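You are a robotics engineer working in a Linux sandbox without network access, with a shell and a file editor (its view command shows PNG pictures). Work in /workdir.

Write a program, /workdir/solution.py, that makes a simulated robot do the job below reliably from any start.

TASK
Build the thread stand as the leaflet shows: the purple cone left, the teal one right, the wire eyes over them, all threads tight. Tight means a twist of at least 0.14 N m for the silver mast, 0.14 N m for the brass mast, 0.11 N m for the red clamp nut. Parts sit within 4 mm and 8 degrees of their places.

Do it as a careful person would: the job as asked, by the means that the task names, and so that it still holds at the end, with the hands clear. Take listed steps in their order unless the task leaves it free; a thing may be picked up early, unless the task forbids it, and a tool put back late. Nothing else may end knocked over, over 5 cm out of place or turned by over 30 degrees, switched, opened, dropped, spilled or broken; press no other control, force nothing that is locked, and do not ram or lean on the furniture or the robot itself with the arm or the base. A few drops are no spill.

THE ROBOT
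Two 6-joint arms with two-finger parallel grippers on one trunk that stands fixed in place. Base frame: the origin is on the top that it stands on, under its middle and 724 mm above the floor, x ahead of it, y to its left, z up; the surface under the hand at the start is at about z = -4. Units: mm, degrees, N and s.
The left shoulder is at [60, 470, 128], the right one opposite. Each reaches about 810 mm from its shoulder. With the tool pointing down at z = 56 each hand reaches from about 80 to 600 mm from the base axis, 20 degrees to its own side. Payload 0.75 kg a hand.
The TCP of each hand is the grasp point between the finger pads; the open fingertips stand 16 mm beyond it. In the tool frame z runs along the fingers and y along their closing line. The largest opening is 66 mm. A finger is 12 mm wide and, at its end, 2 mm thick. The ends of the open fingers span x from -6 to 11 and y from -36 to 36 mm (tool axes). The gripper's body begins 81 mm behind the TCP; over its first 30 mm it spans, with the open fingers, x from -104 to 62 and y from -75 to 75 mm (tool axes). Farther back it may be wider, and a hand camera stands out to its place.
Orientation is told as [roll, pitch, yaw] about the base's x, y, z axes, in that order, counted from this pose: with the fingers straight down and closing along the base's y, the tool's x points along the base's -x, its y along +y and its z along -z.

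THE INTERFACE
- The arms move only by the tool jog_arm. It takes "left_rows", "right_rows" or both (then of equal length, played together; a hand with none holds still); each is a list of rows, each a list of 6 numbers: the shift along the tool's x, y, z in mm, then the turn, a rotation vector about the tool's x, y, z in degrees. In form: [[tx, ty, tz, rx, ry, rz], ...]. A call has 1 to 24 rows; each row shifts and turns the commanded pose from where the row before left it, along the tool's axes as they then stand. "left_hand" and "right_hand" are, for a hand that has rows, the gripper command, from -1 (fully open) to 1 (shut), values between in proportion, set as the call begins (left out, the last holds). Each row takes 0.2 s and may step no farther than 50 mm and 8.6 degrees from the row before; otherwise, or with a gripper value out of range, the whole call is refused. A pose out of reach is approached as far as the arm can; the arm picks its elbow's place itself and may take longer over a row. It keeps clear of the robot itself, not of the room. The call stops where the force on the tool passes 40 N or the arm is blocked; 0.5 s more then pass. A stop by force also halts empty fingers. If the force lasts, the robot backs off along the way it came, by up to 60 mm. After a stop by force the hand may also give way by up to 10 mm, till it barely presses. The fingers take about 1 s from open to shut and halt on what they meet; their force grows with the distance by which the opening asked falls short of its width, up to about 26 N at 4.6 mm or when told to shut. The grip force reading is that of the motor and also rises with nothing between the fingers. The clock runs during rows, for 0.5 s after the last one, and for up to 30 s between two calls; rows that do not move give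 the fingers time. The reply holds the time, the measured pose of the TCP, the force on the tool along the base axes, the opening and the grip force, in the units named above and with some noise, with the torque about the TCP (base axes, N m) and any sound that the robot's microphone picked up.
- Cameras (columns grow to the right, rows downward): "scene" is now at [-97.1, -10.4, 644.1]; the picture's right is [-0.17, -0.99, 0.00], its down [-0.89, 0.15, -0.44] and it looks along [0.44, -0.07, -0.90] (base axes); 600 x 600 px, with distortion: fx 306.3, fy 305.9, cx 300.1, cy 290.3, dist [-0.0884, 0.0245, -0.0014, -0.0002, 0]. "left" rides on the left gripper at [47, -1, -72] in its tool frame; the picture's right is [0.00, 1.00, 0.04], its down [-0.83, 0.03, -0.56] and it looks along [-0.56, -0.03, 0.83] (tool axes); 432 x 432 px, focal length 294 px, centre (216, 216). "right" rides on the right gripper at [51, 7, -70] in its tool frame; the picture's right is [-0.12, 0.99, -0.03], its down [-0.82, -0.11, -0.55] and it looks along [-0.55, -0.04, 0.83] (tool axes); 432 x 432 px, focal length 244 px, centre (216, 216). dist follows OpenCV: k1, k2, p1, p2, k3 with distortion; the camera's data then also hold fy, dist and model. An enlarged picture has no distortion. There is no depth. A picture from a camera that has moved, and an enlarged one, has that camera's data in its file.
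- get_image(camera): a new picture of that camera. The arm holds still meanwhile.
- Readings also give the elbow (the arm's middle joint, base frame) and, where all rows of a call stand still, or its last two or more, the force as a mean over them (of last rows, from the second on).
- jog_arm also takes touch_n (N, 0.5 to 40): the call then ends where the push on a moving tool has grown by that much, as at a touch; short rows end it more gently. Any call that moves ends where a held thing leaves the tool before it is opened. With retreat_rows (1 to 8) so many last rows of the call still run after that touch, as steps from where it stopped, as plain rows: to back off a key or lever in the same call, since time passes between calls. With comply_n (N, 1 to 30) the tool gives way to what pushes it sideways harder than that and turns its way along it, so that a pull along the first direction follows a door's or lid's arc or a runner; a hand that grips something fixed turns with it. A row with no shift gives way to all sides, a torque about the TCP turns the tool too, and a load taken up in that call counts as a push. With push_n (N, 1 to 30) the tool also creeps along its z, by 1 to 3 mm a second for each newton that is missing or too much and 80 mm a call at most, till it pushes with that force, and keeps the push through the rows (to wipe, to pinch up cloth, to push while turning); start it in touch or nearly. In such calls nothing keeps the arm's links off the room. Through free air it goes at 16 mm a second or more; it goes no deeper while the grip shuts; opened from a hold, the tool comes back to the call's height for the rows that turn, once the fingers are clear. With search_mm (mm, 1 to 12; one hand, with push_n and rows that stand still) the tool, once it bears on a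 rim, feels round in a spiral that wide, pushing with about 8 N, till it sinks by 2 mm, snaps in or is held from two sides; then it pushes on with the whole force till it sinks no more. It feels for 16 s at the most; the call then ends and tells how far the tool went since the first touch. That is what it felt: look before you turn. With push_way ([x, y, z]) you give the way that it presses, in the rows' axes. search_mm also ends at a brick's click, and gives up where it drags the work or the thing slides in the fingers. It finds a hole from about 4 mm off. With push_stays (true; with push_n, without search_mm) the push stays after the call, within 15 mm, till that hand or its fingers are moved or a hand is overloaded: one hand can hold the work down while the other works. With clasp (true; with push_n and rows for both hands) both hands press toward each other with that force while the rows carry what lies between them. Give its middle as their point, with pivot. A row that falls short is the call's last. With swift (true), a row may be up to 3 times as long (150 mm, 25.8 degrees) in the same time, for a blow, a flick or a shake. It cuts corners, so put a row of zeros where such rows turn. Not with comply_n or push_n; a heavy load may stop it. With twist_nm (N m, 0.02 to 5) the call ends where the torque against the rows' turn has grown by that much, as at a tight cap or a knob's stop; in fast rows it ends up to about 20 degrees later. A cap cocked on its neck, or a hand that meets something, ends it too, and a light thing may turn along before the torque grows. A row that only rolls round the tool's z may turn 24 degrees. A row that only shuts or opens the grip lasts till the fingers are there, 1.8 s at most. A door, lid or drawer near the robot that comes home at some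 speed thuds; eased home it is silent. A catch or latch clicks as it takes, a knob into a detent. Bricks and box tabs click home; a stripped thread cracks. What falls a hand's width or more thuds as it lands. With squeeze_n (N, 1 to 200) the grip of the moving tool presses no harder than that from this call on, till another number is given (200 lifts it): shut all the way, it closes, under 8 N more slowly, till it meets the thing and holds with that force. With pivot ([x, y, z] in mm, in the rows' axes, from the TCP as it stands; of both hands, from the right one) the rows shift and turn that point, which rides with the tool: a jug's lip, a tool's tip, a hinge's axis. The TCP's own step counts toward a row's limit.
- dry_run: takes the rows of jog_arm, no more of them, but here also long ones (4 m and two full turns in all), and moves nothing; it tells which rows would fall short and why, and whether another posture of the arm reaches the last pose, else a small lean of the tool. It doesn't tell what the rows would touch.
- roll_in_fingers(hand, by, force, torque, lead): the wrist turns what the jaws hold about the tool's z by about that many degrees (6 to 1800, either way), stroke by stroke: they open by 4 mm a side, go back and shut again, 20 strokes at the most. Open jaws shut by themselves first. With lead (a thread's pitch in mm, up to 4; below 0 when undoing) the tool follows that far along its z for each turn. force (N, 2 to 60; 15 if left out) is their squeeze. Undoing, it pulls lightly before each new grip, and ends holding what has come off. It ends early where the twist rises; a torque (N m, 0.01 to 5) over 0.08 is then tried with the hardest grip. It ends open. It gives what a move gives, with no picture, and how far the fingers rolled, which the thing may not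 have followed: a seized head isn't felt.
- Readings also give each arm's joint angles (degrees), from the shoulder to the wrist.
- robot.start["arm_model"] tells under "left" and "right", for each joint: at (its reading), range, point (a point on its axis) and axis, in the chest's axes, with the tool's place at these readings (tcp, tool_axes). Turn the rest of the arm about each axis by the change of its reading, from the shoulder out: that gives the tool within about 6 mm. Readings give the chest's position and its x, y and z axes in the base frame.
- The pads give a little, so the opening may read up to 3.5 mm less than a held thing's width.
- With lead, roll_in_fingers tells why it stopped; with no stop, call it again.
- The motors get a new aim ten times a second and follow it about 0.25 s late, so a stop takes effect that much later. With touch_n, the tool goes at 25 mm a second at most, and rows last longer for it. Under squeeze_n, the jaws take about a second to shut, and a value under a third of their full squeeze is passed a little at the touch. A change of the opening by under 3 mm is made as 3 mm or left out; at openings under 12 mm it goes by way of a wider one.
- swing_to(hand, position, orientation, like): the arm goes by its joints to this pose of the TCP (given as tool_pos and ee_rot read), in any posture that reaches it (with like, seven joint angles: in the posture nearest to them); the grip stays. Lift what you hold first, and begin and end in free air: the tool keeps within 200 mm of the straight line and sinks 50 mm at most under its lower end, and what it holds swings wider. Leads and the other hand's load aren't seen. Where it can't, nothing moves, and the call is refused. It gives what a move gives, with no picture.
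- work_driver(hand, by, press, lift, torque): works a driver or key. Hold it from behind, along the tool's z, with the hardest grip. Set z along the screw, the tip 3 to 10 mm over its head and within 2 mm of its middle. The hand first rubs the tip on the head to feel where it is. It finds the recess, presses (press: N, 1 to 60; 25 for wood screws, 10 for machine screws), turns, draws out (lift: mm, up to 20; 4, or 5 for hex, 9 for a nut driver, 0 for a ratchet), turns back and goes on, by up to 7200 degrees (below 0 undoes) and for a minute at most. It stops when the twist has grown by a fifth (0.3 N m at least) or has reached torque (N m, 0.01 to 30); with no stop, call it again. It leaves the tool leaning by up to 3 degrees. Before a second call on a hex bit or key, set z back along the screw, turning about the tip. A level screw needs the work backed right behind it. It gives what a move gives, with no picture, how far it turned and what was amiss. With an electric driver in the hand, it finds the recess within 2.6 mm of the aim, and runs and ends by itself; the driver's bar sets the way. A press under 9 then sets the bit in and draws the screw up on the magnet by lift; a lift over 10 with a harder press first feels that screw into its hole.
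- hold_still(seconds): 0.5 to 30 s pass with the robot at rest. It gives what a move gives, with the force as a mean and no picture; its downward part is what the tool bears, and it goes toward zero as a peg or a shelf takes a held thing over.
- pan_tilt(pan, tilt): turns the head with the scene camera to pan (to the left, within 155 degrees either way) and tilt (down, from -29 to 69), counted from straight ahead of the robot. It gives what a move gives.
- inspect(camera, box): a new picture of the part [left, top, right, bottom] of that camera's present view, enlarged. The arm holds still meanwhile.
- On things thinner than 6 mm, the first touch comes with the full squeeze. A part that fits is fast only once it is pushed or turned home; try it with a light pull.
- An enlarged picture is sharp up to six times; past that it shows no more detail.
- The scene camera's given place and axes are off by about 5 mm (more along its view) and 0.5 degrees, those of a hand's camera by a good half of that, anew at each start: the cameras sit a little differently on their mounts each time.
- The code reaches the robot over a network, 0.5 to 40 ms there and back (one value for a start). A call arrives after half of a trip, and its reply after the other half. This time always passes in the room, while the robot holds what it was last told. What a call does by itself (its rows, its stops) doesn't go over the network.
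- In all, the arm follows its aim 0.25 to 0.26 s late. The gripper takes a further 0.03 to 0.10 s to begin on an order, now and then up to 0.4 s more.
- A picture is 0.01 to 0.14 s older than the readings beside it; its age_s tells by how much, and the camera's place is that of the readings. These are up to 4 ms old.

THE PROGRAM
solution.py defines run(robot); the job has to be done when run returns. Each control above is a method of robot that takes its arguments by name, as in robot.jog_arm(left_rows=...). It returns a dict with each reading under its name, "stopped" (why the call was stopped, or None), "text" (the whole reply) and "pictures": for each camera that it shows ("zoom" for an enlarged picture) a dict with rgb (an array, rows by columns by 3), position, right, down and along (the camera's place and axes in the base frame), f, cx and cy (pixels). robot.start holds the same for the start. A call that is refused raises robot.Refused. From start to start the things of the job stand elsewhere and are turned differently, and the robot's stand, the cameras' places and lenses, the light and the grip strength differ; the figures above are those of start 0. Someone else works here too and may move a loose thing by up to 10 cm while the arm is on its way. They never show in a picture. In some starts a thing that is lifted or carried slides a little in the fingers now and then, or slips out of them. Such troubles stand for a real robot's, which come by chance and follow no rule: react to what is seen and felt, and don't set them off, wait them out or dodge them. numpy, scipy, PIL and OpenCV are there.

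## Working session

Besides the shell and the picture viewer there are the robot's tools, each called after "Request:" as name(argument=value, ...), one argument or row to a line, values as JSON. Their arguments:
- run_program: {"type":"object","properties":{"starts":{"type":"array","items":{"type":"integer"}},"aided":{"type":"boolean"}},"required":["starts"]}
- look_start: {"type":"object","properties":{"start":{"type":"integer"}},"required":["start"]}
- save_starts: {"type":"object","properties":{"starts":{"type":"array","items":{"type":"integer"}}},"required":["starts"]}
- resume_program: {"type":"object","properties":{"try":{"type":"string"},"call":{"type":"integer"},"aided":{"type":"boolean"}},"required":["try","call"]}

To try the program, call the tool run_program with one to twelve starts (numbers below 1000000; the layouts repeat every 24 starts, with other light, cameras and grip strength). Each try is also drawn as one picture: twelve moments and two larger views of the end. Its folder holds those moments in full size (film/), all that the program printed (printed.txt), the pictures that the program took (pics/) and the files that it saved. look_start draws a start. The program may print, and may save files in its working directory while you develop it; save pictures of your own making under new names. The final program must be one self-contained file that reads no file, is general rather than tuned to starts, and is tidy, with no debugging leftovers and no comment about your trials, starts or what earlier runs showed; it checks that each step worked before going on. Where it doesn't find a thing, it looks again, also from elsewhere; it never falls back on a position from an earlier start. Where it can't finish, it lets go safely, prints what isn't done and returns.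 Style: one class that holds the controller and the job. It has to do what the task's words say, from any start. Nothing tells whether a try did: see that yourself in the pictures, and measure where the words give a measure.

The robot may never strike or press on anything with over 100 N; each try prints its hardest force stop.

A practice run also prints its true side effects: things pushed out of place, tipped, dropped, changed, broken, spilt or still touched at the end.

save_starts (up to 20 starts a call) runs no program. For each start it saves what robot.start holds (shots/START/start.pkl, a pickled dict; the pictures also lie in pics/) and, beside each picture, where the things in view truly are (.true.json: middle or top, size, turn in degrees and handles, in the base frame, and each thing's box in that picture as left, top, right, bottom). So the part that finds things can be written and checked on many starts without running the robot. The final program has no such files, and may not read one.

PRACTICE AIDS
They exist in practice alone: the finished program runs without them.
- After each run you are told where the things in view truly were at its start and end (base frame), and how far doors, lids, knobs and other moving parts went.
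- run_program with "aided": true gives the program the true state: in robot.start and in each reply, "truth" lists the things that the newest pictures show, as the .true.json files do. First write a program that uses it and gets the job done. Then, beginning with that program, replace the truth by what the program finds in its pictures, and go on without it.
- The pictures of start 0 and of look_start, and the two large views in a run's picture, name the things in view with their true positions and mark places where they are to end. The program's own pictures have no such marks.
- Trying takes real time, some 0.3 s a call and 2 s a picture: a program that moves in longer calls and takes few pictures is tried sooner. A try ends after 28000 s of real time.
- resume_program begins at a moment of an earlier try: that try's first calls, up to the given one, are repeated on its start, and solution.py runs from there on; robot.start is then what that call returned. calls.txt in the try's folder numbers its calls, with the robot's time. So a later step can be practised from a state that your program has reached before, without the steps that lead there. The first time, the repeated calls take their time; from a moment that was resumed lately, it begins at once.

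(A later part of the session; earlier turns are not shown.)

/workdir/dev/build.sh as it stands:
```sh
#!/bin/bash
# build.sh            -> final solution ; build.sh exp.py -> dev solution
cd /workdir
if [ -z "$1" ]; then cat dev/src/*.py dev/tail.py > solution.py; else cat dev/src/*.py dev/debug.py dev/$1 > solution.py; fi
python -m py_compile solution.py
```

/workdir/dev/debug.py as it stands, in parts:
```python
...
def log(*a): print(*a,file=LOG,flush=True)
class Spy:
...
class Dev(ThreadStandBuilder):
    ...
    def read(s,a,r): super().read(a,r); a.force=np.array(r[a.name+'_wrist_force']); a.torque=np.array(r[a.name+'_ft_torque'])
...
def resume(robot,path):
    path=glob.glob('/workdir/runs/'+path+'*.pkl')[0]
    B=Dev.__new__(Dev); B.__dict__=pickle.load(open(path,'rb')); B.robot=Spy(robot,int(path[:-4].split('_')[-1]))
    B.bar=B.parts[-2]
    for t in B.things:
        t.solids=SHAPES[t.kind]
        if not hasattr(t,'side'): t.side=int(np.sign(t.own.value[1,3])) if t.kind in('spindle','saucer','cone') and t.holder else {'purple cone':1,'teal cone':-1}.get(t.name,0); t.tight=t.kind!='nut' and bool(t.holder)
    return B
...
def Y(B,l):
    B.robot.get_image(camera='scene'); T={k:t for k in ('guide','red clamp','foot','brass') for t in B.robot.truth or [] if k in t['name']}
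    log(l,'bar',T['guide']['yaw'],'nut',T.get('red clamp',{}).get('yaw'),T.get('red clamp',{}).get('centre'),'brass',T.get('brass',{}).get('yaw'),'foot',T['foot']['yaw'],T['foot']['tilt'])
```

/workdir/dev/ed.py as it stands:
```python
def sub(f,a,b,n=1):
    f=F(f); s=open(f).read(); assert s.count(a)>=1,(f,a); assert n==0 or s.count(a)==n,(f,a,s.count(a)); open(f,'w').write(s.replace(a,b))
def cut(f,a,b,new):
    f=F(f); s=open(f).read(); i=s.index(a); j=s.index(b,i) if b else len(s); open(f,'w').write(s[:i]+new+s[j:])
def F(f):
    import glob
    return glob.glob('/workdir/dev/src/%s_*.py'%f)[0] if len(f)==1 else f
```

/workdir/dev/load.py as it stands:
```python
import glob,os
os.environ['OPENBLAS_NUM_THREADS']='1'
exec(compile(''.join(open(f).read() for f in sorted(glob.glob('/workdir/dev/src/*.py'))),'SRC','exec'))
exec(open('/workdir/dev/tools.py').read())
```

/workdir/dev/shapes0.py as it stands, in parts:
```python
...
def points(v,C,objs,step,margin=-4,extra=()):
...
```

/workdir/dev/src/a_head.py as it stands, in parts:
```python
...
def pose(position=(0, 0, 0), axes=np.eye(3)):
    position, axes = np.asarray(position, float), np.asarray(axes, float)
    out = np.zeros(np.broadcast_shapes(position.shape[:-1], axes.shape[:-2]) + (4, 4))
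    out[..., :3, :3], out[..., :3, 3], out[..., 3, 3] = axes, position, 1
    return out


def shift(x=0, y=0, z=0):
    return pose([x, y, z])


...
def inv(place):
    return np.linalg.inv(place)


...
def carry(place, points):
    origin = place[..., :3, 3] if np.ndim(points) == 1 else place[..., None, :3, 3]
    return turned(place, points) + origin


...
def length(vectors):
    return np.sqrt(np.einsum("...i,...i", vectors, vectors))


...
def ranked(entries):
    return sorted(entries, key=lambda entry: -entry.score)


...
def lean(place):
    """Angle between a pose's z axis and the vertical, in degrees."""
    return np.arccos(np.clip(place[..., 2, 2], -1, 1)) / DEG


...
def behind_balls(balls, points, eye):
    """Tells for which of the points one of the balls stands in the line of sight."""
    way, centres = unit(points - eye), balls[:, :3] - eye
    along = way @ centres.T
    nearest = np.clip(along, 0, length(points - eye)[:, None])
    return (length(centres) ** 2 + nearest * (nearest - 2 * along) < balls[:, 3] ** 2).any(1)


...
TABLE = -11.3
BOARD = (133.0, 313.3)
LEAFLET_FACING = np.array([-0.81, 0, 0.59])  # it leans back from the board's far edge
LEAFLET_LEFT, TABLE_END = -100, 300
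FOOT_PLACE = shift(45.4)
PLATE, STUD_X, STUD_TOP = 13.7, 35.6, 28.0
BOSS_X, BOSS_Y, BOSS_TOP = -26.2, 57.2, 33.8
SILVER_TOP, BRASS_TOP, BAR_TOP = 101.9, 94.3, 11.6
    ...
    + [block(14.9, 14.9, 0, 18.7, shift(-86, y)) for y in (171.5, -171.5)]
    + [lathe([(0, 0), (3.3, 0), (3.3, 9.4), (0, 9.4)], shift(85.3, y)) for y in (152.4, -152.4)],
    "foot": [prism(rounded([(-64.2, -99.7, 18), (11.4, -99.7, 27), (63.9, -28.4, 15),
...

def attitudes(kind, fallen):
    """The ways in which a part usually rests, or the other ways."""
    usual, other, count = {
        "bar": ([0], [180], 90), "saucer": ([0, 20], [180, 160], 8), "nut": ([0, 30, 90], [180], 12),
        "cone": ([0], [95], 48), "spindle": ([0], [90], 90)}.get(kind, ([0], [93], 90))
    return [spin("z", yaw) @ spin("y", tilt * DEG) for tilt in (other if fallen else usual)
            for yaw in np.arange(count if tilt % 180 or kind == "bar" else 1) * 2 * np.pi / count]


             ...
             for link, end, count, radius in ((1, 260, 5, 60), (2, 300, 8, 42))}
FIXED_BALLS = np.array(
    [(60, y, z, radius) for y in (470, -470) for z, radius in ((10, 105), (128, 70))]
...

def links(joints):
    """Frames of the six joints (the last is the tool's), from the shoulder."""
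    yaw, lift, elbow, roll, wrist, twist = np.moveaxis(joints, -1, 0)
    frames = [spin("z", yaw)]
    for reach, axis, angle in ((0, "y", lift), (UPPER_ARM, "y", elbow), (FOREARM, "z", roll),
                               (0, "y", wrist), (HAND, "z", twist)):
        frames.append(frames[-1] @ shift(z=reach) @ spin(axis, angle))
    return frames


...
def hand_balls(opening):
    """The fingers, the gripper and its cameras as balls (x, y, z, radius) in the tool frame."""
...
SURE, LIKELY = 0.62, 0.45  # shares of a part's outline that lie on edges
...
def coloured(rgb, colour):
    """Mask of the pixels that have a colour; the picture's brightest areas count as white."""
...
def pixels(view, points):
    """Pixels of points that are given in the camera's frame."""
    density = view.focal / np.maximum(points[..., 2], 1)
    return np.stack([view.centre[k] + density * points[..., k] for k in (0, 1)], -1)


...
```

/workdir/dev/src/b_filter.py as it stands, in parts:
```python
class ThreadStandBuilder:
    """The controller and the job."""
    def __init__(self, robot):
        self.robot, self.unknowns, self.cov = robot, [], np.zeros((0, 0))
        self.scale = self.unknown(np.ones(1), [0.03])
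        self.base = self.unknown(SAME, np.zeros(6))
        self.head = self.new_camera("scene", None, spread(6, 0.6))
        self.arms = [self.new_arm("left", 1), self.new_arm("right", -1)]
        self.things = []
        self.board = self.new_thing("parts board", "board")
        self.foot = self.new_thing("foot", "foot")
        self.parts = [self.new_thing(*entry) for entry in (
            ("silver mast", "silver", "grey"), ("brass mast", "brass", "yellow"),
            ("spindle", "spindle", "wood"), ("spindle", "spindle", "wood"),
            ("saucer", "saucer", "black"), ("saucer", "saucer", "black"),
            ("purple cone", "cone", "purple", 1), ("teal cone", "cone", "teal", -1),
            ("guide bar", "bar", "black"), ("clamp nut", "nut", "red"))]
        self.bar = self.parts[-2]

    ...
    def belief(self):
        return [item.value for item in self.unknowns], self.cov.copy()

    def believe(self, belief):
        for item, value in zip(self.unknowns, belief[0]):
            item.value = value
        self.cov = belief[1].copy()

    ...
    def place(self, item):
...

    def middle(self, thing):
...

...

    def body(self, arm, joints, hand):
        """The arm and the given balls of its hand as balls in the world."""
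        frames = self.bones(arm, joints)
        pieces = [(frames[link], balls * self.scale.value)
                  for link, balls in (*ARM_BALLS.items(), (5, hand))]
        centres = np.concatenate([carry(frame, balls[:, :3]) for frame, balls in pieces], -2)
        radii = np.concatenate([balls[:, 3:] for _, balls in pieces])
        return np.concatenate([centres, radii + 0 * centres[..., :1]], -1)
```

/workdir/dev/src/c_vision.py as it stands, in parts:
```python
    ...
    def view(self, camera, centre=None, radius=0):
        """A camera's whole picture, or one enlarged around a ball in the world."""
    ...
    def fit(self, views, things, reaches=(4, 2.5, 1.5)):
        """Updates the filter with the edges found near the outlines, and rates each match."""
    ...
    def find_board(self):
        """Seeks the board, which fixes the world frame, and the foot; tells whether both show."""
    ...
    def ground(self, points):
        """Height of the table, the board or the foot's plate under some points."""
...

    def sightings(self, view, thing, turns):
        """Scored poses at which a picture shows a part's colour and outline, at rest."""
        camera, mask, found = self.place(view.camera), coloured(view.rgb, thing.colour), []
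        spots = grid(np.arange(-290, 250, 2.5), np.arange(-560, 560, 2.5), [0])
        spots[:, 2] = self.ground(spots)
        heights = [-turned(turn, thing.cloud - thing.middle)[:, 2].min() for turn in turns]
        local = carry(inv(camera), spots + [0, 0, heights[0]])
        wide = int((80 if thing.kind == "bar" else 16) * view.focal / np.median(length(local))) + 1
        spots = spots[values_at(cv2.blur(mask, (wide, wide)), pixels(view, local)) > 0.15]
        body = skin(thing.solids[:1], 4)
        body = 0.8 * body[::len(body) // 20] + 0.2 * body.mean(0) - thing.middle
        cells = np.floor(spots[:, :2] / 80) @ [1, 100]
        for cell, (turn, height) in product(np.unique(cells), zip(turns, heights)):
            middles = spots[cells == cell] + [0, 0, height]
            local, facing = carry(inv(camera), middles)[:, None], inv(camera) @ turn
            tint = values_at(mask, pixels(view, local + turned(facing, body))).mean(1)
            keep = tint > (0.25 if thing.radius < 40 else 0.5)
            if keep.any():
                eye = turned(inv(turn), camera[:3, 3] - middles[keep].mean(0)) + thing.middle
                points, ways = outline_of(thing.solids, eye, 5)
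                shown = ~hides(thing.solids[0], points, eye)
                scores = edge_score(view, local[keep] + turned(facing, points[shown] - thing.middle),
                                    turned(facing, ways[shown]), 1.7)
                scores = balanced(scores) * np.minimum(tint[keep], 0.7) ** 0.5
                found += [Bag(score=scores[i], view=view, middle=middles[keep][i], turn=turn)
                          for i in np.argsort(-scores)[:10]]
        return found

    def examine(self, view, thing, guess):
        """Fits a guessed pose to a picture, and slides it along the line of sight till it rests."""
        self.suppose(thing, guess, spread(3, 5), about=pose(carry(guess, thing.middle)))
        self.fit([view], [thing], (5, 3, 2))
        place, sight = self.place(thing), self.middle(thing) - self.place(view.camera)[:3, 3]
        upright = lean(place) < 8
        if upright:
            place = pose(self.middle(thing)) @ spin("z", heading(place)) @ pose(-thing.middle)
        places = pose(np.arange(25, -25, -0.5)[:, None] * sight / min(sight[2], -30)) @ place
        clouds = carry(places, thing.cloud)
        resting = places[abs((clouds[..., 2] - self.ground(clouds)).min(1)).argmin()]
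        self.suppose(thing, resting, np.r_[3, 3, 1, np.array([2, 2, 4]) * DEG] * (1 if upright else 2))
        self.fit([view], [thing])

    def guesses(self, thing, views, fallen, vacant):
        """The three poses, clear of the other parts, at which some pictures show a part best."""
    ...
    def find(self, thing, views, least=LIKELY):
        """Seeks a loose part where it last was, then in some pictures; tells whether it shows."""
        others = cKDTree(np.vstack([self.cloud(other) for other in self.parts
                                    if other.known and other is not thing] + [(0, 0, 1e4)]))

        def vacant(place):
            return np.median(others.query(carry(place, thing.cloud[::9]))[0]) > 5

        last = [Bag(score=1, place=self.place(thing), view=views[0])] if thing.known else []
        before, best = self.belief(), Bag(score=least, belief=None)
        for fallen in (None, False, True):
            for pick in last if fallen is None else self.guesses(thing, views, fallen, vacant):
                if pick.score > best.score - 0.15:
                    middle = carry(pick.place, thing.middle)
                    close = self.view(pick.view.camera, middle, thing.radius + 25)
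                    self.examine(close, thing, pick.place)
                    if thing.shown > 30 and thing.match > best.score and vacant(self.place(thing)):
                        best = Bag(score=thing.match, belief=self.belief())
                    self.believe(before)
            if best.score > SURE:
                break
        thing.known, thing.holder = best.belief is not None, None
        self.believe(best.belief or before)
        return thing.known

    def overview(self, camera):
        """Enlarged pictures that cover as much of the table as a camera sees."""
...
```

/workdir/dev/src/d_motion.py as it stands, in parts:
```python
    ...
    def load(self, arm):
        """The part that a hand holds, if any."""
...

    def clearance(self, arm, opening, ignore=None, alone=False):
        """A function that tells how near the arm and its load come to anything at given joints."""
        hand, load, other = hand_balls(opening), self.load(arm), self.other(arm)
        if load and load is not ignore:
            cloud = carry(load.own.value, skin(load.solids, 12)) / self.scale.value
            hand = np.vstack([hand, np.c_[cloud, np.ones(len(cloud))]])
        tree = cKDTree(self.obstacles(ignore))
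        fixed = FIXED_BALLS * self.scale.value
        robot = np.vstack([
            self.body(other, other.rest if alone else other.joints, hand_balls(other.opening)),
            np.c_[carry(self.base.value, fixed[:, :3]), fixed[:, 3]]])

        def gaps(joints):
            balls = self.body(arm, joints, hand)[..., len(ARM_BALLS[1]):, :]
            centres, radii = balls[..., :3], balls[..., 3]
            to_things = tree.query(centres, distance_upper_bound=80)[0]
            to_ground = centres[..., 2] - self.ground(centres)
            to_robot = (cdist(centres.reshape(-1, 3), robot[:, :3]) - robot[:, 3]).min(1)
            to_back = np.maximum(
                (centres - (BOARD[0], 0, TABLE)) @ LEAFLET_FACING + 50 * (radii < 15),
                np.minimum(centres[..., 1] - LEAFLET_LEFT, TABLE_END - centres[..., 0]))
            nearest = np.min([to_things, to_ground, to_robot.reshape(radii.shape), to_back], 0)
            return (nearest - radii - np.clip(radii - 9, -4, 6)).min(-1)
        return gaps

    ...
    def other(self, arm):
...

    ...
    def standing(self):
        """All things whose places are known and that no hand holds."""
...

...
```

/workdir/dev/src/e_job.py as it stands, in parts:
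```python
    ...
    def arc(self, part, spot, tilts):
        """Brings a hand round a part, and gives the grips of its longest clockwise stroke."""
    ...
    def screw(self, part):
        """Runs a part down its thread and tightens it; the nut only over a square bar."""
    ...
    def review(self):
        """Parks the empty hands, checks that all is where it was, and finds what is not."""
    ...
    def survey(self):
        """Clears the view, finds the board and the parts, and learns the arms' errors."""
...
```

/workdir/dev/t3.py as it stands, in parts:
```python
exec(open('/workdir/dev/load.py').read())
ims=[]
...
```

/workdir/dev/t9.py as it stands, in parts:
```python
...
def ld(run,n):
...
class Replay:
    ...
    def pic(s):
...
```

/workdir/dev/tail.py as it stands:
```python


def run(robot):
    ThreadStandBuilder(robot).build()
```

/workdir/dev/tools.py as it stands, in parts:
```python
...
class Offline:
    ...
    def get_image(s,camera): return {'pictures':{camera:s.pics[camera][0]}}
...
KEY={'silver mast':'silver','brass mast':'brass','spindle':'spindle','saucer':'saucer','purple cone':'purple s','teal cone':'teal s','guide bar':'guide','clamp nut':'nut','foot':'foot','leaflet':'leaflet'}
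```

```bash
cd /workdir && grep -A2 "#1220 skew" runs/032_start66/log.txt | cut -c1-500; grep -A1 "#1247 skew" runs/032_start84/log.txt | cut -c1-500; ls runs/032_start66/look_12[0-9]*; for d in runs/031* runs/032*; do echo $(basename $d) $(grep -o "cpu=[0-9]*" $d/log.txt | cut -d= -f2 | head -30); done; ls -la --time-style=full-iso runs/032_start69/pics | tail -4; ls -la --time-style=full-iso runs/032_start*/log.txt
```

```text
+ #1220 skew -0.2 86%
 w24.1 T20 F10, w23.0 T3 F3, w22.7 T11 F6, w22.7 T21 F7, w22.5 T23 F7, w22.3 T14 F4, w20.9 T5 F5, w20.0 T4 F5,  #1244 look boa 86%/222 foo 6%/76 sil 15%/182 bra 38%/346 con 17%/232 con 20%/206 bar 40%/991 d2 nut 18%/268 | arms 3.1 2.0
!  #1244 skew -4.5 40%
+ #1247 skew -1.3 85%
 w24.3 T9 F12, w24.3 T6 F11, w24.3 T6 F11, w24.2 T8 F10, w24.2 T8 F9, w24.2 T6 F9, w24.2 T5 F8, w24.2 T8 F9, w24.2 T7 F7, w24.2 T8 F9, w24.2 T6 F6, w24.2 T5 F7, w24.2 T9 F5, w24.2 T6 F6, w24.2 T6 F7, w24.2 T9 F7, w24.2 T2 F7, w24.2 T11 F9, w24.2 T9 F9,  #1280 look boa 83%/362 sil 76%/153 bra 90%/320 con 90%/181 con 91%/260 bar 84%/860 nut 69%/318 | arms 0.5 0.6
runs/032_start66/look_1220.jpg
runs/032_start66/look_1244.jpg
runs/032_start66/look_1251.jpg
runs/032_start66/look_1254.jpg
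runs/032_start66/look_1257.jpg
runs/032_start66/look_1262.jpg
runs/032_start66/look_1278.jpg
runs/032_start66/look_1288.jpg
runs/032_start66/look_1291.jpg
runs/032_start66/look_1294.jpg
runs/032_start66/look_1299.jpg
031_start49 36 45 47 50 56 59 60 69 81 89 96 104 111 119 126 130
031_start53 36 44 47 49 57 59 60 71 84 90 97 105 114 126 136 140
031_start55 39 50 52 55 61 63 64 74 86 93 98 105 113 122 134 145 149
031_start59 37 45 48 50 58 59 61 71 83 89 96 104 113 122 131 135
031_start60 36 45 47 49 55 57 59 71 82 89 97 104 113 120 136 140 208 208 215
031_start61 41 52 55 57 64 65 67 78 87 94 102 110 122 126 133 141 144
031_start62 36 45 47 50 57 59 61 70 82 88 96 104 113 120 126 130
031_start64 35 47 50 52 58 59 61 76 86 94 102 109 117 125 136 142
032_start60 269 279 281 284 294 297 299 313 325 334 343 353 367 376 389 394
032_start65 272 286 289 292 305 308 311 322 333 343 352 362 373 387 410 415
032_start66 266 276 279 282 292 295 297 310 325 334 344 353 364 373 381 386 396
032_start68 269 279 282 285 293 295 298 310 323 333 343 352 363 372 380 397 401
032_start69
032_start70 271 288 291 294 303 306 308 322 333 346 355 365 382 392 400 405
032_start71 322 334 337 340 347 350 352 364 377 388 397 407 417 424 439 450 455
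032_start84 276 286 289 291 304 306 309 320 332 340 351 361 371 382 396 401
-rw-r--r-- 1 agent agent    196 1970-01-01 00:00:00.000000000 +0000 040_zoom.json
-rw-r--r-- 1 agent agent 458074 1970-01-01 00:00:00.000000000 +0000 040_zoom.png
-rw-r--r-- 1 agent agent    197 1970-01-01 00:00:00.000000000 +0000 041_zoom.json
-rw-r--r-- 1 agent agent 457535 1970-01-01 00:00:00.000000000 +0000 041_zoom.png
-rw-r--r-- 1 agent agent 25416 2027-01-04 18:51:07.686906942 +0000 runs/032_start60/log.txt
-rw-r--r-- 1 agent agent 29505 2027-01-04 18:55:21.674916225 +0000 runs/032_start65/log.txt
-rw-r--r-- 1 agent agent 25585 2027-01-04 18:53:20.162911783 +0000 runs/032_start66/log.txt
-rw-r--r-- 1 agent agent 25670 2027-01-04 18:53:04.166911199 +0000 runs/032_start68/log.txt
-rw-r--r-- 1 agent agent   564 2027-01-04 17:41:58.394755288 +0000 runs/032_start69/log.txt
-rw-r--r-- 1 agent agent 28837 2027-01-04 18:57:01.878919887 +0000 runs/032_start70/log.txt
-rw-r--r-- 1 agent agent 25403 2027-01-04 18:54:41.270914748 +0000 runs/032_start71/log.txt
-rw-r--r-- 1 agent agent 26355 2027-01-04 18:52:16.654909462 +0000 runs/032_start84/log.txt
```

```bash
cd /workdir && python - <<'E'
from PIL import Image
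import numpy as np
d='runs/032_start69/pics/'
ims=[np.array(Image.open(d+'%03d_zoom.png'%n).convert('RGB').resize((400,400))) for n in (39,40,41)]
Image.fromarray(np.hstack(ims)).save('/tmp/a.png')
E
```

```text
(no output)
```

View /tmp/a.png

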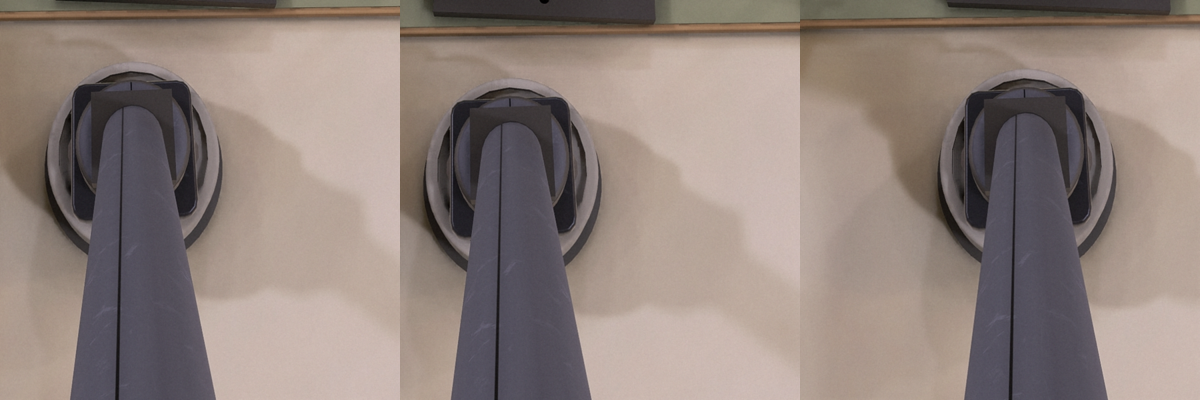

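```bash
cd /workdir && cat dev/t10.py | head -40; cat dev/t3.py | head -50; cat runs/032_start69/pics/000_left.json; cat runs/032_start69/pics/015_zoom.json; python - <<'E'
exec(open('/workdir/dev/load.py').read())
d='runs/032_start69/pics/'
rows=[]
for n in (21,22):
    im=np.array(Image.open(d+'%03d_zoom.png'%n).convert('RGB')); m=coloured(im,'grey')
    rows.append(np.hstack([im,np.repeat((m*255).astype(np.uint8)[...,None],3,2)]))
Image.fromarray(rows[0]).save('/tmp/a.png')
E
```

```text
exec(open('/workdir/dev/t9.py').read())
run='025_start27'; B=ld(run,1746); R=B.arms[1]
d='/workdir/runs/'+run; fs=sorted(glob.glob(d+'/pics/*.json'),key=lambda f:int(os.path.basename(f).split('_')[0])); fs=[f for f in fs if 'true' not in f]
cs=[int(l.split()[0]) for l in open(d+'/calls.txt') if l.split()[3] in('inspect','get_image')]
B.robot=Replay(run); B.robot.f=dict(zip(cs[::-1],fs[::-1]))
for n in (1804,1838,1881):
    B.robot.n=n; B.view(R.camera); print(n,R.joints/DEG,B.place(R)[:3,3])
R.opening=40
B.suppose(B.bar,B.seat(B.bar)@spin('z',-25.2*DEG),HINGE,B.foot)
B.robot.n=1880; B.view(B.arms[0].camera)
way=B.route(R,B.bones(R,R.rest)[-1]); print(way/DEG)
g=B.clearance(R,40); j=R.joints
for w in way:
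    p=B.sweep(j,w); j=w; print(len(p),g(p)); print(B.bones(R,p)[-1][:,:3,3].round()[:12].tolist())
exec(open('/workdir/dev/load.py').read())
ims=[]
ex=ThreadStandBuilder.examine; log=[]
def ex2(s,c,t,g): ex(s,c,t,g); (id(c) not in [id(v) for v in vs]) and log.append(t.match)
ThreadStandBuilder.examine=ex2
for f in sorted(glob.glob('runs/010_start*/survey.pkl'))[int(sys.argv[1])::2]:
    R=Offline(f); t0=time.time(); B=ThreadStandBuilder(R); B.find_board(); tw,k,T=true_world(R.truth)
    vs=B.overview(); out=f[9:16]
    for i in (6,7,1,2,3,8,4,5,0,9):
        t=B.parts[i]; log.clear(); ok=B.find(t,vs); m=B.middle(t)
        e,tilt=min([(length(m-c),tilt) for n,c,tilt,yaw in tw if KEY[t.name] in n]+[(999,0)])
        bad=not ok or e>5 or abs(lean(B.place(t))-tilt)>7
        out+=' %s %s'%(t.kind[:3],'/'.join('%d'%(100*x) for x in log))+(' [e%.0f t%.0f/%d%s]'%(e,lean(B.place(t)),tilt,'' if ok else ' NO') if bad else '')
        if bad: ims.append(overlay(B,B.view(B.head,m,t.radius+10),330,f[9:16]+t.name))
    print(out,'%.0fs'%(time.time()-t0),flush=True)
pickle.dump(ims,open('/tmp/ims%s.pkl'%sys.argv[1],'wb'))
{"position": [290.8, 95.4, 329.2], "right": [-0.0167, 0.9997, -0.0201], "down": [0.8351, 0.0251, 0.5495], "along": [0.5498, -0.0075, -0.8352], "f": 285.0, "cx": 216.0, "cy": 216.0, "age_s": 0.023}{"position": [-85.1, -2.5, 655.6], "right": [-0.0336, -0.9994, 0.0], "down": [-0.8114, 0.0273, -0.5839], "along": [0.5836, -0.0196, -0.8118], "f": 971.6, "cx": 432.3, "cy": -21.9, "age_s": 0.041}
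```

View /tmp/a.png

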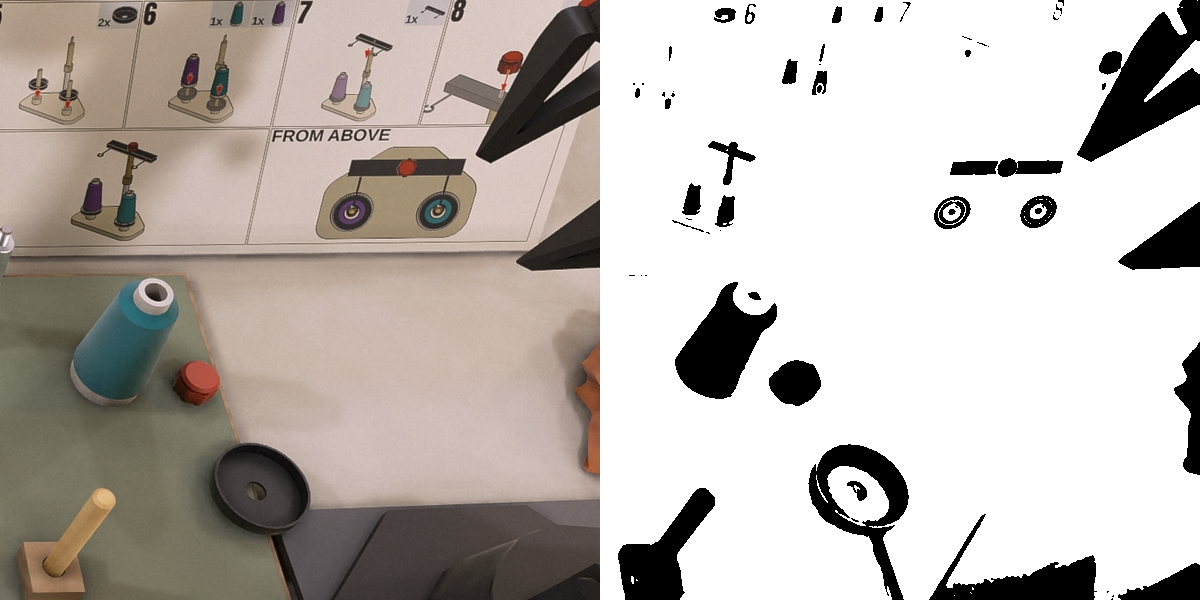

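Request:
save_starts(
  starts=[69],
)

```text
shots/69: start.pkl, pics/000_scene.true.json, pics/000_right.true.json, pics/000_left.true.json
```

```bash
cd /workdir && cat > dev/t11.py <<'E'
exec(open('/workdir/dev/t9.py').read())
import resource
class Seq(Replay):
    def __init__(s,run,start): super().__init__(run); s.start=start; s.order=sorted(s.f); s.i=0
    def inspect(s,camera,box): s.n=s.order[s.i]; s.i+=1; return {'pictures':{'zoom':s.pic()}}
def setup(run):
    st=pickle.load(open('/workdir/shots/69/start.pkl','rb'))
    for c in ('scene','left','right'): st['pictures'][c].update(json.load(open('/workdir/runs/%s/pics/000_%s.json'%(run,c)))) if c=='scene' else 0
    B=ThreadStandBuilder(Seq(run,st))
    for a in B.arms: a.joints=a.rest
    B.find_board(); B.fit([B.view(B.head,(0,y,30),220) for y in (280,0,-280)],B.standing())
    return B,B.overview(B.head)
E
cat > /tmp/t.py <<'E'
exec(open('/workdir/dev/t11.py').read())
B,vs=setup('032_start69'); t=B.parts[0]
S=ranked(sum((B.sightings(v,t,attitudes('silver',False)) for v in vs),[]))
print(len(S)); picks=[]
for g in S:
    if all(length(g.middle-p.middle)>12 for p in picks): picks.append(g)
    if len(picks)>30: break
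for p in picks:
    bef=B.belief(); B.examine(p.view,t,pose(p.middle)@p.turn@pose(-t.middle)); print(p.middle.round(),'%.2f'%p.score,[v is p.view for v in vs].index(True),'%.2f'%t.match,t.shown,end=' | '); B.believe(bef)
print([(g.middle,g.score) for g in S if length(g.middle[:2]-(85,-152))<10][:3])
v=vs[6]; m=coloured(v.rgb,'grey'); Image.fromarray(np.hstack([v.rgb,np.repeat((m*255).astype(np.uint8)[...,None],3,2)])).save('/tmp/a.png')
E
python /tmp/t.py
```

```text
2541
[-228.    5.   47.] 0.61 2 0.27 131 | [-220.   70.   47.] 0.59 1 0.29 131 | [-252.    8.   47.] 0.57 2 0.43 131 | [-242.   52.   47.] 0.56 1 0.29 130 | [-212.   10.   47.] 0.55 1 0.43 129 | [-220.   55.   47.] 0.53 1 0.17 110 | [-242.    0.   47.] 0.52 2 0.21 130 | [-235.   95.   47.] 0.50 1 0.29 133 | [-15.  85.  72.] 0.48 5 0.23 149 | [215. 268.  47.] 0.47 5 0.25 117 | [-135.  420.   47.] 0.47 0 0.20 105 | [ 175. -440.   47.] 0.46 7 0.24 102 | [-272.   -2.   47.] 0.45 2 0.46 67 | [-90. 182.  58.] 0.45 0 0.35 103 | [-92.  70.  58.] 0.45 5 0.33 103 | [232. 272.  47.] 0.44 5 0.26 117 | [-255.   80.   47.] 0.44 1 0.30 133 | [ 195. -528.   47.] 0.43 7 0.15 59 | [ 180. -510.   47.] 0.43 7 0.21 70 | [-232.   -8.   47.] 0.42 1 0.20 133 | [-128.  430.   47.] 0.42 0 0.18 105 | [238. 362.  47.] 0.42 4 0.28 108 | [-125.  510.   47.] 0.42 0 0.16 62 | [  85. -148.   58.] 0.41 6 0.47 132 | [-55. 228.  58.] 0.41 5 0.21 146 | [-265.  -12.   47.] 0.41 1 0.31 119 | [225. 355.  47.] 0.41 4 0.27 110 | [-272.   80.   47.] 0.40 1 0.42 77 | [-250.  105.   47.] 0.40 1 0.23 133 | [ 0. 88. 72.] 0.40 5 0.20 147 | [248. 280.  47.] 0.40 5 0.25 115 | [(array([  85. , -147.5,   57.9]), np.float64(0.4118386045994436)), (array([  85. , -152.5,   57.9]), np.float64(0.39071014597017667)), (array([  87.5, -147.5,   57.9]), np.float64(0.3884776458963656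))]
```

View /tmp/a.png

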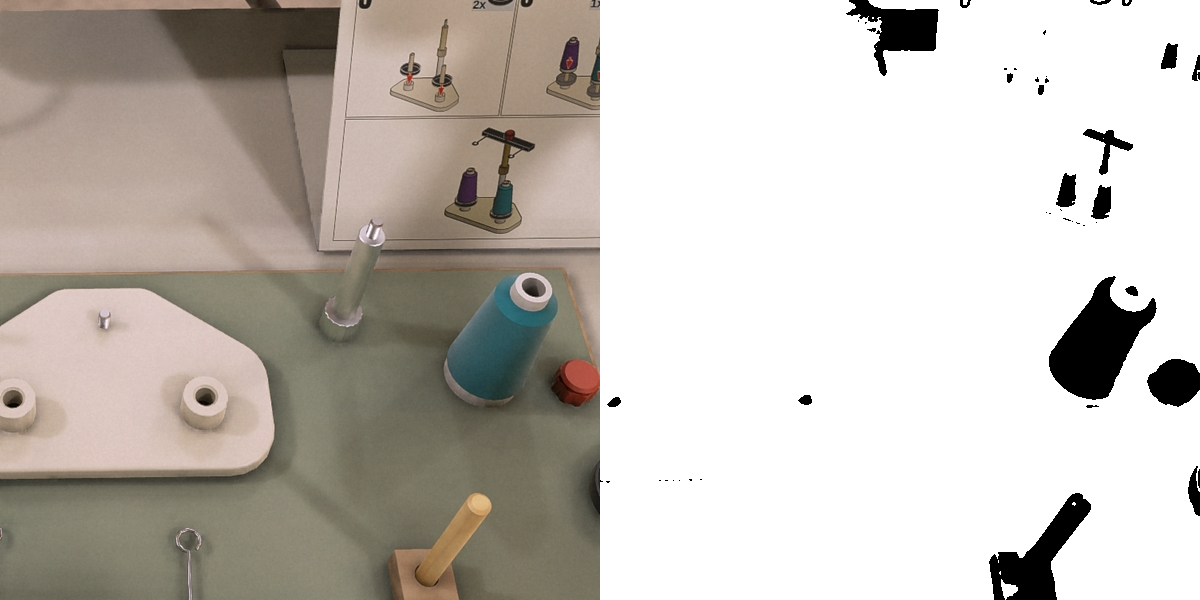

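View /workdir/runs/032_start84/look_1315.jpg

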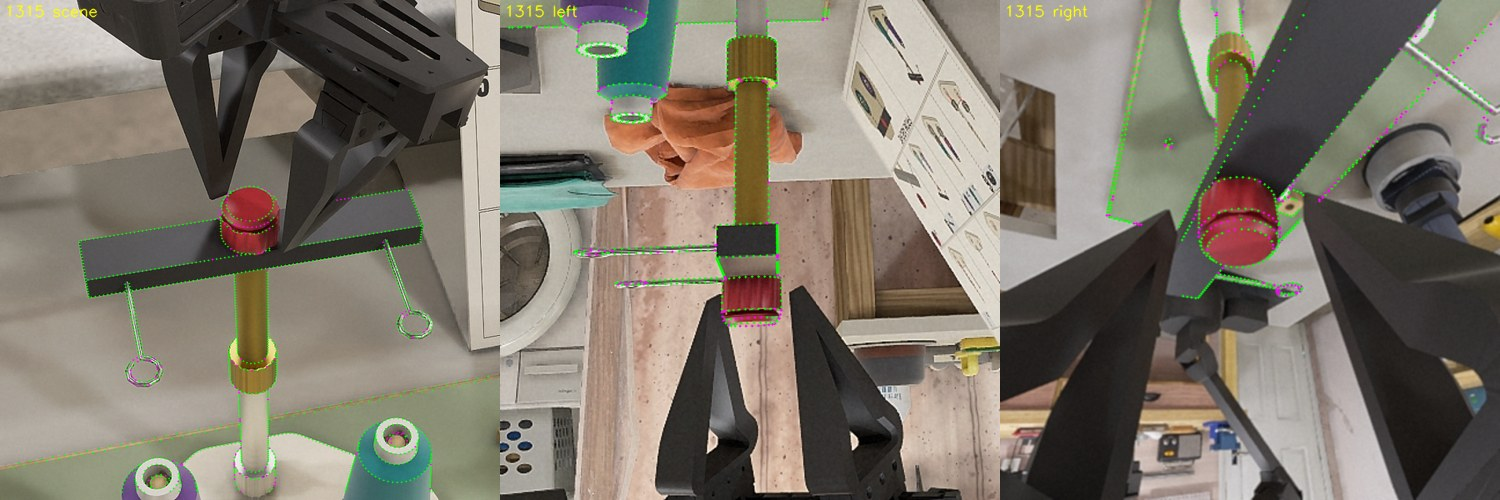

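```bash
cd /workdir && python -c "
from PIL import Image
im=Image.open('runs/032_start66/film.png'); print(im.size); w,h=im.size; im.crop((0,int(h*0.58),w,h)).save('/tmp/a.png')"; grep "#1315 look\|#1280 look\|#1247 look" runs/032_start84/log.txt | grep -o "arms.*"; ls runs/032_start84/*.pkl | tail -4; sed -n '1300,1335p' runs/032_start84/calls.txt | awk '{printf "%s %s;", $1,$4}'
```

```text
(1280, 1000)
arms 0.7 0.6
arms 0.5 0.6
arms 0.5 0.8
runs/032_start84/ck_688.pkl
runs/032_start84/ck_744.pkl
runs/032_start84/ck_792.pkl
runs/032_start84/ck_896.pkl
1300 jog_arm;1301 jog_arm;1302 jog_arm;1303 jog_arm;1304 jog_arm;1305 jog_arm;1306 jog_arm;1307 jog_arm;1308 jog_arm;1309 jog_arm;1310 jog_arm;1311 jog_arm;1312 jog_arm;1313 inspect;1314 inspect;1315 inspect;1316 jog_arm;1317 jog_arm;1318 jog_arm;1319 jog_arm;1320 jog_arm;1321 jog_arm;1322 jog_arm;1323 jog_arm;1324 jog_arm;1325 inspect;1326 inspect;1327 inspect;1328 inspect;1329 inspect;1330 inspect;1331 inspect;1332 inspect;1333 inspect;1334 jog_arm;1335 jog_arm;
```

View /tmp/a.png

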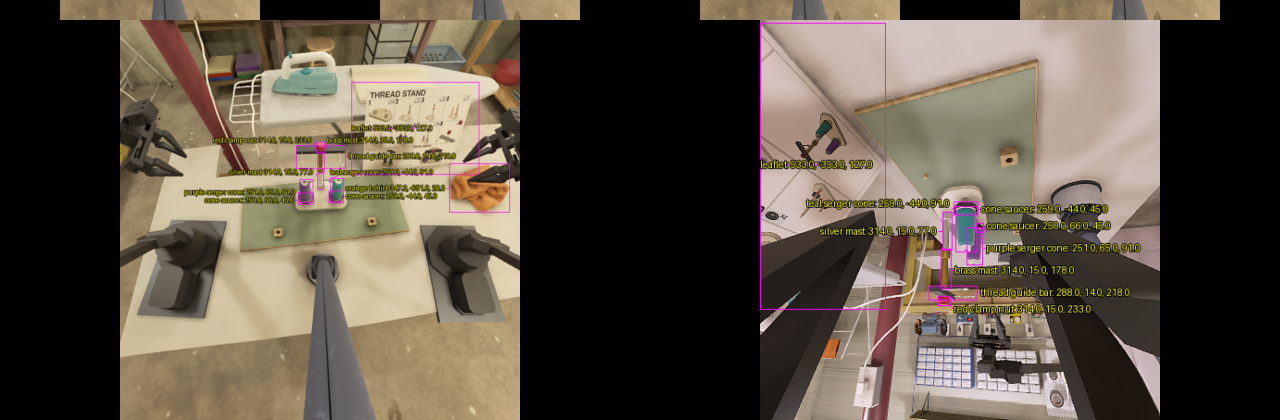

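```bash
cd /workdir && python - <<'E'
exec(open('dev/ed.py').read())
sub('a','''FOOT_PLACE = shift(45.4)
''','''FOOT_PLACE = shift(45.4)
PEGS = [shift(85.3, y) for y in (152.4, -152.4)]  # the board's holders for the masts
''')
sub('a','''(0, 9.4)], shift(85.3, y)) for y in (152.4, -152.4)],''','''(0, 9.4)], peg) for peg in PEGS],''')
sub('a','''def attitudes(kind, fallen):''','''def room_behind(points, leeway=0):
    """How far points are from the leaflet, or beside it from the table's far edge."""
    return np.maximum((points - (BOARD[0], 0, TABLE)) @ LEAFLET_FACING + leeway,
                      np.minimum(points[..., 1] - LEAFLET_LEFT, TABLE_END - points[..., 0]))


def attitudes(kind, fallen):''')
cut('a','FIXED_BALLS = ','''

def links(''','''POLE_BALLS = np.array([(0, 0, 0, 55)] + [(-z / 6, 0, z, 32) for z in range(30, 640, 30)])
FIXED_BALLS = np.vstack([POLE_BALLS] + [[(60, y, 10, 105), (60, y, 128, 70)] for y in (470, -470)])
''')
cut('d','''            to_back = np.maximum(''','''            nearest = np.min(''','''            to_back = room_behind(centres, 50 * (radii < 15))
''')
cut('d','''        fixed = FIXED_BALLS''','''
        def gaps(''','''        posture = other.rest if alone else other.joints
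        robot = np.vstack([self.body(other, posture, hand_balls(other.opening)),
                           self.fixed(FIXED_BALLS)])
''')
sub('b','''    def body(self''','''    def fixed(self, balls):
        """Balls of the robot's trunk as balls in the world."""
        balls = balls * self.scale.value
        return np.c_[carry(self.base.value, balls[:, :3]), balls[:, 3]]

    def body(self''')
sub('c','''        spots[:, 2] = self.ground(spots)
''','''        spots[:, 2] = self.ground(spots)
        spots = spots[room_behind(spots, 20) > 0]
''')
sub('c','''pixels(view, local)) > 0.15]
''','''pixels(view, local)) > 0.15]
        pole = self.fixed(POLE_BALLS[:11])
        spots = spots[~behind_balls(pole, spots + [0, 0, heights[0]], camera[:3, 3])]
''')
cut('c','''                found += [Bag(score=scores[i], view''','''    def examine(''','''                best = np.argsort(-scores)[:10]
                found += [Bag(score=score, view=view, middle=middle, turn=turn)
                          for score, middle in zip(scores[best], middles[keep][best])]
        return ranked(found)[:3000]

''')
cut('c','''        last = [Bag(score=1,''','''        thing.known, thing.holder = best.belief''','''        hints = [(self.place(thing), 0)] if thing.known else []
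        hints += [(peg, 0.15) for peg in PEGS if thing.kind == "silver" and vacant(peg)]
        hints = [Bag(score=1, place=place, bonus=bonus, view=views[0]) for place, bonus in hints]
        before, best = self.belief(), Bag(score=least, belief=None)
        for fallen in (None, False, True):
            for pick in hints if fallen is None else self.guesses(thing, views, fallen, vacant):
                if pick.score > best.score - 0.15:
                    middle = carry(pick.place, thing.middle)
                    close = self.view(pick.view.camera, middle, thing.radius + 25)
                    self.examine(close, thing, pick.place)
                    score = thing.match + pick.bonus
                    if thing.shown > 30 and score > best.score and vacant(self.place(thing)):
                        best = Bag(score=score, belief=self.belief())
                    self.believe(before)
            if best.score > SURE:
                break
''')
sub('c','Bag(score=score, view=view, middle=middle, turn=turn)','Bag(score=score, bonus=0, view=view, middle=middle, turn=turn)')
sub('c','''        """Seeks a loose part where it last was, then in some pictures; tells whether it shows."""''','''        """Seeks a loose part where it is likely, then all over some pictures; tells if it shows.

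        The silver mast mirrors what is around it, so a faint outline will do if it is on a peg.
        """''')
E
cat > /tmp/t.py <<'E'
exec(open('/workdir/dev/t11.py').read())
B,vs=setup('032_start69'); t=B.parts[0]
print('MB',resource.getrusage(0).ru_maxrss/1000)
for peg,v in ((PEGS[0],vs[5]),(PEGS[1],vs[6]),(shift(85,-120),vs[6]),(shift(0,-140),vs[6])):
    bef=B.belief(); B.examine(v,t,peg); print(B.middle(t).round(),'%.2f'%t.match,t.shown); B.believe(bef)
for fallen in (False,True):
    t0=time.time(); P=B.guesses(t,vs,fallen,lambda p:True)
    print([(carry(p.place,t.middle).round(),round(p.score,2)) for p in P],'%.0fs'%(time.time()-t0),'MB',resource.getrusage(0).ru_maxrss/1000)
E
python /tmp/t.py; for d in runs/028* runs/031* runs/032*; do grep -m1 -o "find silver mast scene [A-Za-z]* [0-9]*" $d/log.txt | cut -d' ' -f6; done | tr '\n' ' '
cat > dev/x10.py <<'E'
def run(robot):
    B=resume(robot,'032_start84/ck_1221'); nut=B.parts[-1]
    so=Dev.swing_on
    def f(s,arc,n):
        r=so(s,arc,n); a=arc.arm; e=inv(s.place(nut))@s.place(a)
        if a.twist>0.14 or n%6==1: Y(s,' off %s'%carry(e,(0,0,11)))
        return r
    Dev.swing_on=f
    Y(B,'start'); B.screw(nut); Y(B,'end')
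E
dev/build.sh x10.py
```

```text
MB 203.82
[ 87. 153.  58.] 0.75 137
[  86. -153.   58.] 0.60 133
[  82. -122.   58.] 0.07 134
[   0. -140.   58.] 0.02 139
[(array([  86., -151.,   58.]), np.float64(0.47)), (array([-272.,    0.,   47.]), np.float64(0.46)), (array([-235.,   -9.,   47.]), np.float64(0.42))] 2s MB 238.184
[(array([ 132., -234.,   10.]), np.float64(0.55)), (array([ 132., -233.,    9.]), np.float64(0.55)), (array([-134.,   29.,    7.]), np.float64(0.45))] 68s MB 254.804
73 85 79 68 81 76 80 78 77 67 80 84 85 81 81 74 80 81 74 76 80 
```

Request:
resume_program(
  try="032_start84",
  call=1221,
  aided=true,
)

```text
start 84: the program ran to its end; ended at 1495 s after 128 calls; force stops 0; side effects: none; picture: runs/034_start84/film.png
truly, at the start (base frame, mm): thread guide bar middle [131.0, -90.0, 11.0], turned 107.0 degrees; wooden spindle middle [91.0, 132.0, 67.0], turned 71.0 degrees; cone saucer middle [125.0, 257.0, 12.0], turned -48.0 degrees; purple serger cone middle [264.0, 281.0, 58.0], turned -17.0 degrees; wooden spindle middle [154.0, -217.0, 67.0], turned 38.0 degrees; cone saucer middle [208.0, -352.0, 12.0], turned 137.0 degrees; teal serger cone middle [283.0, -226.0, 58.0], turned 94.0 degrees; silver mast middle [279.0, 120.0, 66.0], turned 46.0 degrees; brass mast middle [342.0, -171.0, 66.0], turned -146.0 degrees; red clamp nut middle [209.0, -172.0, 15.0], turned 159.0 degrees; leaflet middle [530.0, -347.0, 126.0], turned -80.0 degrees; orange t-shirt middle [350.0, -678.0, 20.0], its own corners (two of the hem, then the upper outer ends) [[369.0, -683.0, -5.0], [325.0, -631.0, -5.0], [297.0, -600.0, -1.0], [428.0, -738.0, -5.0]], the middle of its top edge [329.0, -566.0, -5.0], 24% lying open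; cream pillowcase middle [766.0, -317.0, 157.0], its own corners [[618.0, -158.0, 154.0], [619.0, -165.0, 156.0], [617.0, -164.0, 157.0], [625.0, -158.0, 158.0]], 28% lying open; ironing board middle [753.0, -223.0, -288.0], turned -80.0 degrees
truly, at the end (base frame, mm): thread guide bar middle [265.0, -16.0, 232.0], turned -82.0 degrees; wooden spindle middle [219.0, 35.0, 83.0], turned 74.0 degrees; cone saucer middle [220.0, 35.0, 48.0], turned -27.0 degrees; purple serger cone middle [220.0, 36.0, 97.0], turned -63.0 degrees; cone saucer middle [239.0, -81.0, 48.0], turned 80.0 degrees; teal serger cone middle [238.0, -80.0, 97.0], turned 140.0 degrees; silver mast middle [292.0, -12.0, 81.0], turned 53.0 degrees; brass mast middle [292.0, -12.0, 188.0], turned -167.0 degrees; red clamp nut middle [292.0, -12.0, 247.0], turned 136.0 degrees; thread stand foot middle [256.0, -18.0, 23.0], turned -80.0 degrees; thread stand parts board middle [210.0, -27.0, 10.0], turned -80.0 degrees; iron heat dial middle [701.0, 68.0, 228.0], turned to 0.0 degrees (shut 0.0, open 270.0); iron middle [698.0, 82.0, 225.0], turned -80.0 degrees; leaflet middle [530.0, -347.0, 126.0], turned -80.0 degrees
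truly, parts that move: iron heat dial turns from 0 (shut) to 270 (open) degrees: 0 at the start, 0 to 0 on the way, 0 at the end
```

```bash
cd /workdir; grep -v " look " runs/033*/log.txt | cut -c1-200 | head -50
```

```text
grep: runs/033*/log.txt: No such file or directory
```

```bash
cd /workdir; grep -v " look " runs/034*/log.txt | sed 's/^.*\( w[0-9.]* T[-0-9]* F[0-9]*, off\)/\1/' | cut -c1-170 | head -50
```

```text
start bar -81.0 nut 72.0 [292.0, -12.0, 248.0] brass -166.0 foot -80.0 0
== screw #1222 t=1388 cpu=1
+ #1225 skew -1.3 80%
== tighten #1225 t=1388 cpu=2
+ arc clamp nut right tilt 20 deg 142.5
+ #1250 skew -1.3 85%
 w24.3 T10 F11, off [ 0.3 -0.6 15.1] bar -81.0 nut 64.0 [292.0, -12.0, 248.0] brass -166.0 foot -80.0 0
 w24.2 T10 F10, off [ 0.  -0.8 14.6] bar -81.0 nut 16.0 [292.0, -12.0, 247.0] brass -166.0 foot -80.0 0
 w24.2 T8 F4, off [-0.   0.  14.4] bar -81.0 nut -30.0 [292.0, -12.0, 247.0] brass -166.0 foot -80.0 0
 w24.2 T5 F7, off [ 0.3 -0.3 13.6] bar -81.0 nut -75.0 [292.0, -12.0, 247.0] brass -166.0 foot -80.0 0
  settle [4.4 2.9 3.9 2.3 2.3 3.  1.5 1.8 1.6]
+ #1287 skew -1.2 85%
 w24.2 T3 F11, off [ 0.  -0.1 13.8] bar -81.0 nut -78.0 [292.0, -12.0, 247.0] brass -166.0 foot -80.0 0
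 w24.0 T15 F9, off [-0.  -0.7 13.8] bar -81.0 nut -100.0 [292.0, -12.0, 247.0] brass -166.0 foot -80.0 0
 w24.0 T6 F10, off [ 0.2 -0.5 13.7] bar -81.0 nut -123.0 [292.0, -12.0, 247.0] brass -166.0 foot -80.0 0
 w24.0 T2 F7, off [ 0.2  0.1 13.2] bar -81.0 nut -167.0 [292.0, -12.0, 247.0] brass -166.0 foot -80.0 0
 w24.0 T9 F8, off [ 0.1  0.2 12.9] bar -81.0 nut 148.0 [292.0, -12.0, 247.0] brass -166.0 foot -80.0 0
+ #1326 skew -1.4 84%
 w24.2 T9 F10, off [ 0.6 -0.7 11.9] bar -81.0 nut 148.0 [292.0, -12.0, 247.0] brass -166.0 foot -80.0 0
 w24.2 T24 F9, off [ 0.7 -0.7 11.7] bar -81.0 nut 142.0 [292.0, -12.0, 247.0] brass -166.0 foot -80.0 0
 w24.2 T27 F8, off [ 0.5 -0.4 11.6] bar -82.0 nut 138.0 [292.0, -12.0, 247.0] brass -167.0 foot -80.0 0
 w24.8 T26 F8, off [ 0.8 -0.9 11.4] bar -82.0 nut 136.0 [292.0, -11.0, 247.0] brass -167.0 foot -80.0 0

+ #1345 STAND clamp nut at [0.1 0.1 0.5] tilt [-0.5 -0.1] foot [45.9 -0.1 -0. ] 77%
+ tighten clamp nut True n 42 w [24.  24.2 24.2 24.2 24.8] T [ 9 10 24 28 27] median 7
!  #1348 skew -2.2 80%
end bar -82.0 nut 136.0 [292.0, -12.0, 247.0] brass -167.0 foot -80.0 0
```

```bash
cd /workdir && python - <<'E'
exec(open('dev/ed.py').read())
sub('c','''        hints += [(peg, 0.15) for peg in PEGS if thing.kind == "silver" and vacant(peg)]
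''','''        if thing.kind == "silver" and self.brass.known:
            hints += [(peg, 0.15) for peg in PEGS if vacant(peg)]
''')
sub('b','self.bar = self.parts[-2]','self.brass, self.bar = self.parts[1], self.parts[-2]')
sub('dev/debug.py','B.bar=B.parts[-2]','B.bar=B.parts[-2]; B.brass=B.parts[1]')
E
grep -n -A14 "def true_world" dev/tools.py | cut -c1-220; grep -n "^KEY" dev/tools.py
cat > dev/sv.py <<'E'
import resource
def run(robot):
    B=Dev(Spy(robot)); B.vantages=lambda arm: iter(()); B.survey()
    def cmp(l):
        B.robot.get_image(camera='scene'); out=''
        for t in B.parts:
            m=carry(inv(B.base.value),B.middle(t))/B.scale.value
            e,tilt=min([(length(m-u['centre']),u['tilt']) for u in B.robot.truth if KEY[t.name] in u['name']]+[(999,0)])
            bad=not t.known or e>16 or abs(lean(B.place(t))-tilt)>10
            out+=' %s %d'%(t.kind[:3],100*getattr(t,'match',0))+(' [e%.0f t%.0f/%d%s]'%(e,lean(B.place(t)),tilt,'' if t.known else ' NO') if bad else '')
        log('CMP',l,'b%d f%d'%(100*B.board.match,100*B.foot.match),out,'cpu %.0f MB %d'%(time.process_time(),resource.getrusage(0).ru_maxrss/1000))
    B.review(); cmp('')
E
dev/build.sh sv.py
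```

```text
43:def true_world(truth):
44-    "truth centres in the board frame, model units"
45-    b=[t for t in truth if 'stand foot' in t['name']][0]; k=b['size'][0]/200
46-    T=shift(b['centre'][0],b['centre'][1],b['foot_top_z'][0])@spin('z',(b['yaw']%180-90)*DEG)@shift(-45.2*k)
47-    return [(t['name'],carry(inv(T),t['centre'])/k,t.get('tilt'),t.get('yaw',0)-(b['yaw']%180-90)) for t in truth if 'centre' in t],k,T
48-KEY={'silver mast':'silver','brass mast':'brass','spindle':'spindle','saucer':'saucer','purple cone':'purple s','teal cone':'teal s','guide bar':'guide','clamp nut':'nut','foot':'foot','leaflet':'leaflet'}
48:KEY={'silver mast':'silver','brass mast':'brass','spindle':'spindle','saucer':'saucer','purple cone':'purple s','teal cone':'teal s','guide bar':'guide','clamp nut':'nut','foot':'foot','leaflet':'leaflet'}
```

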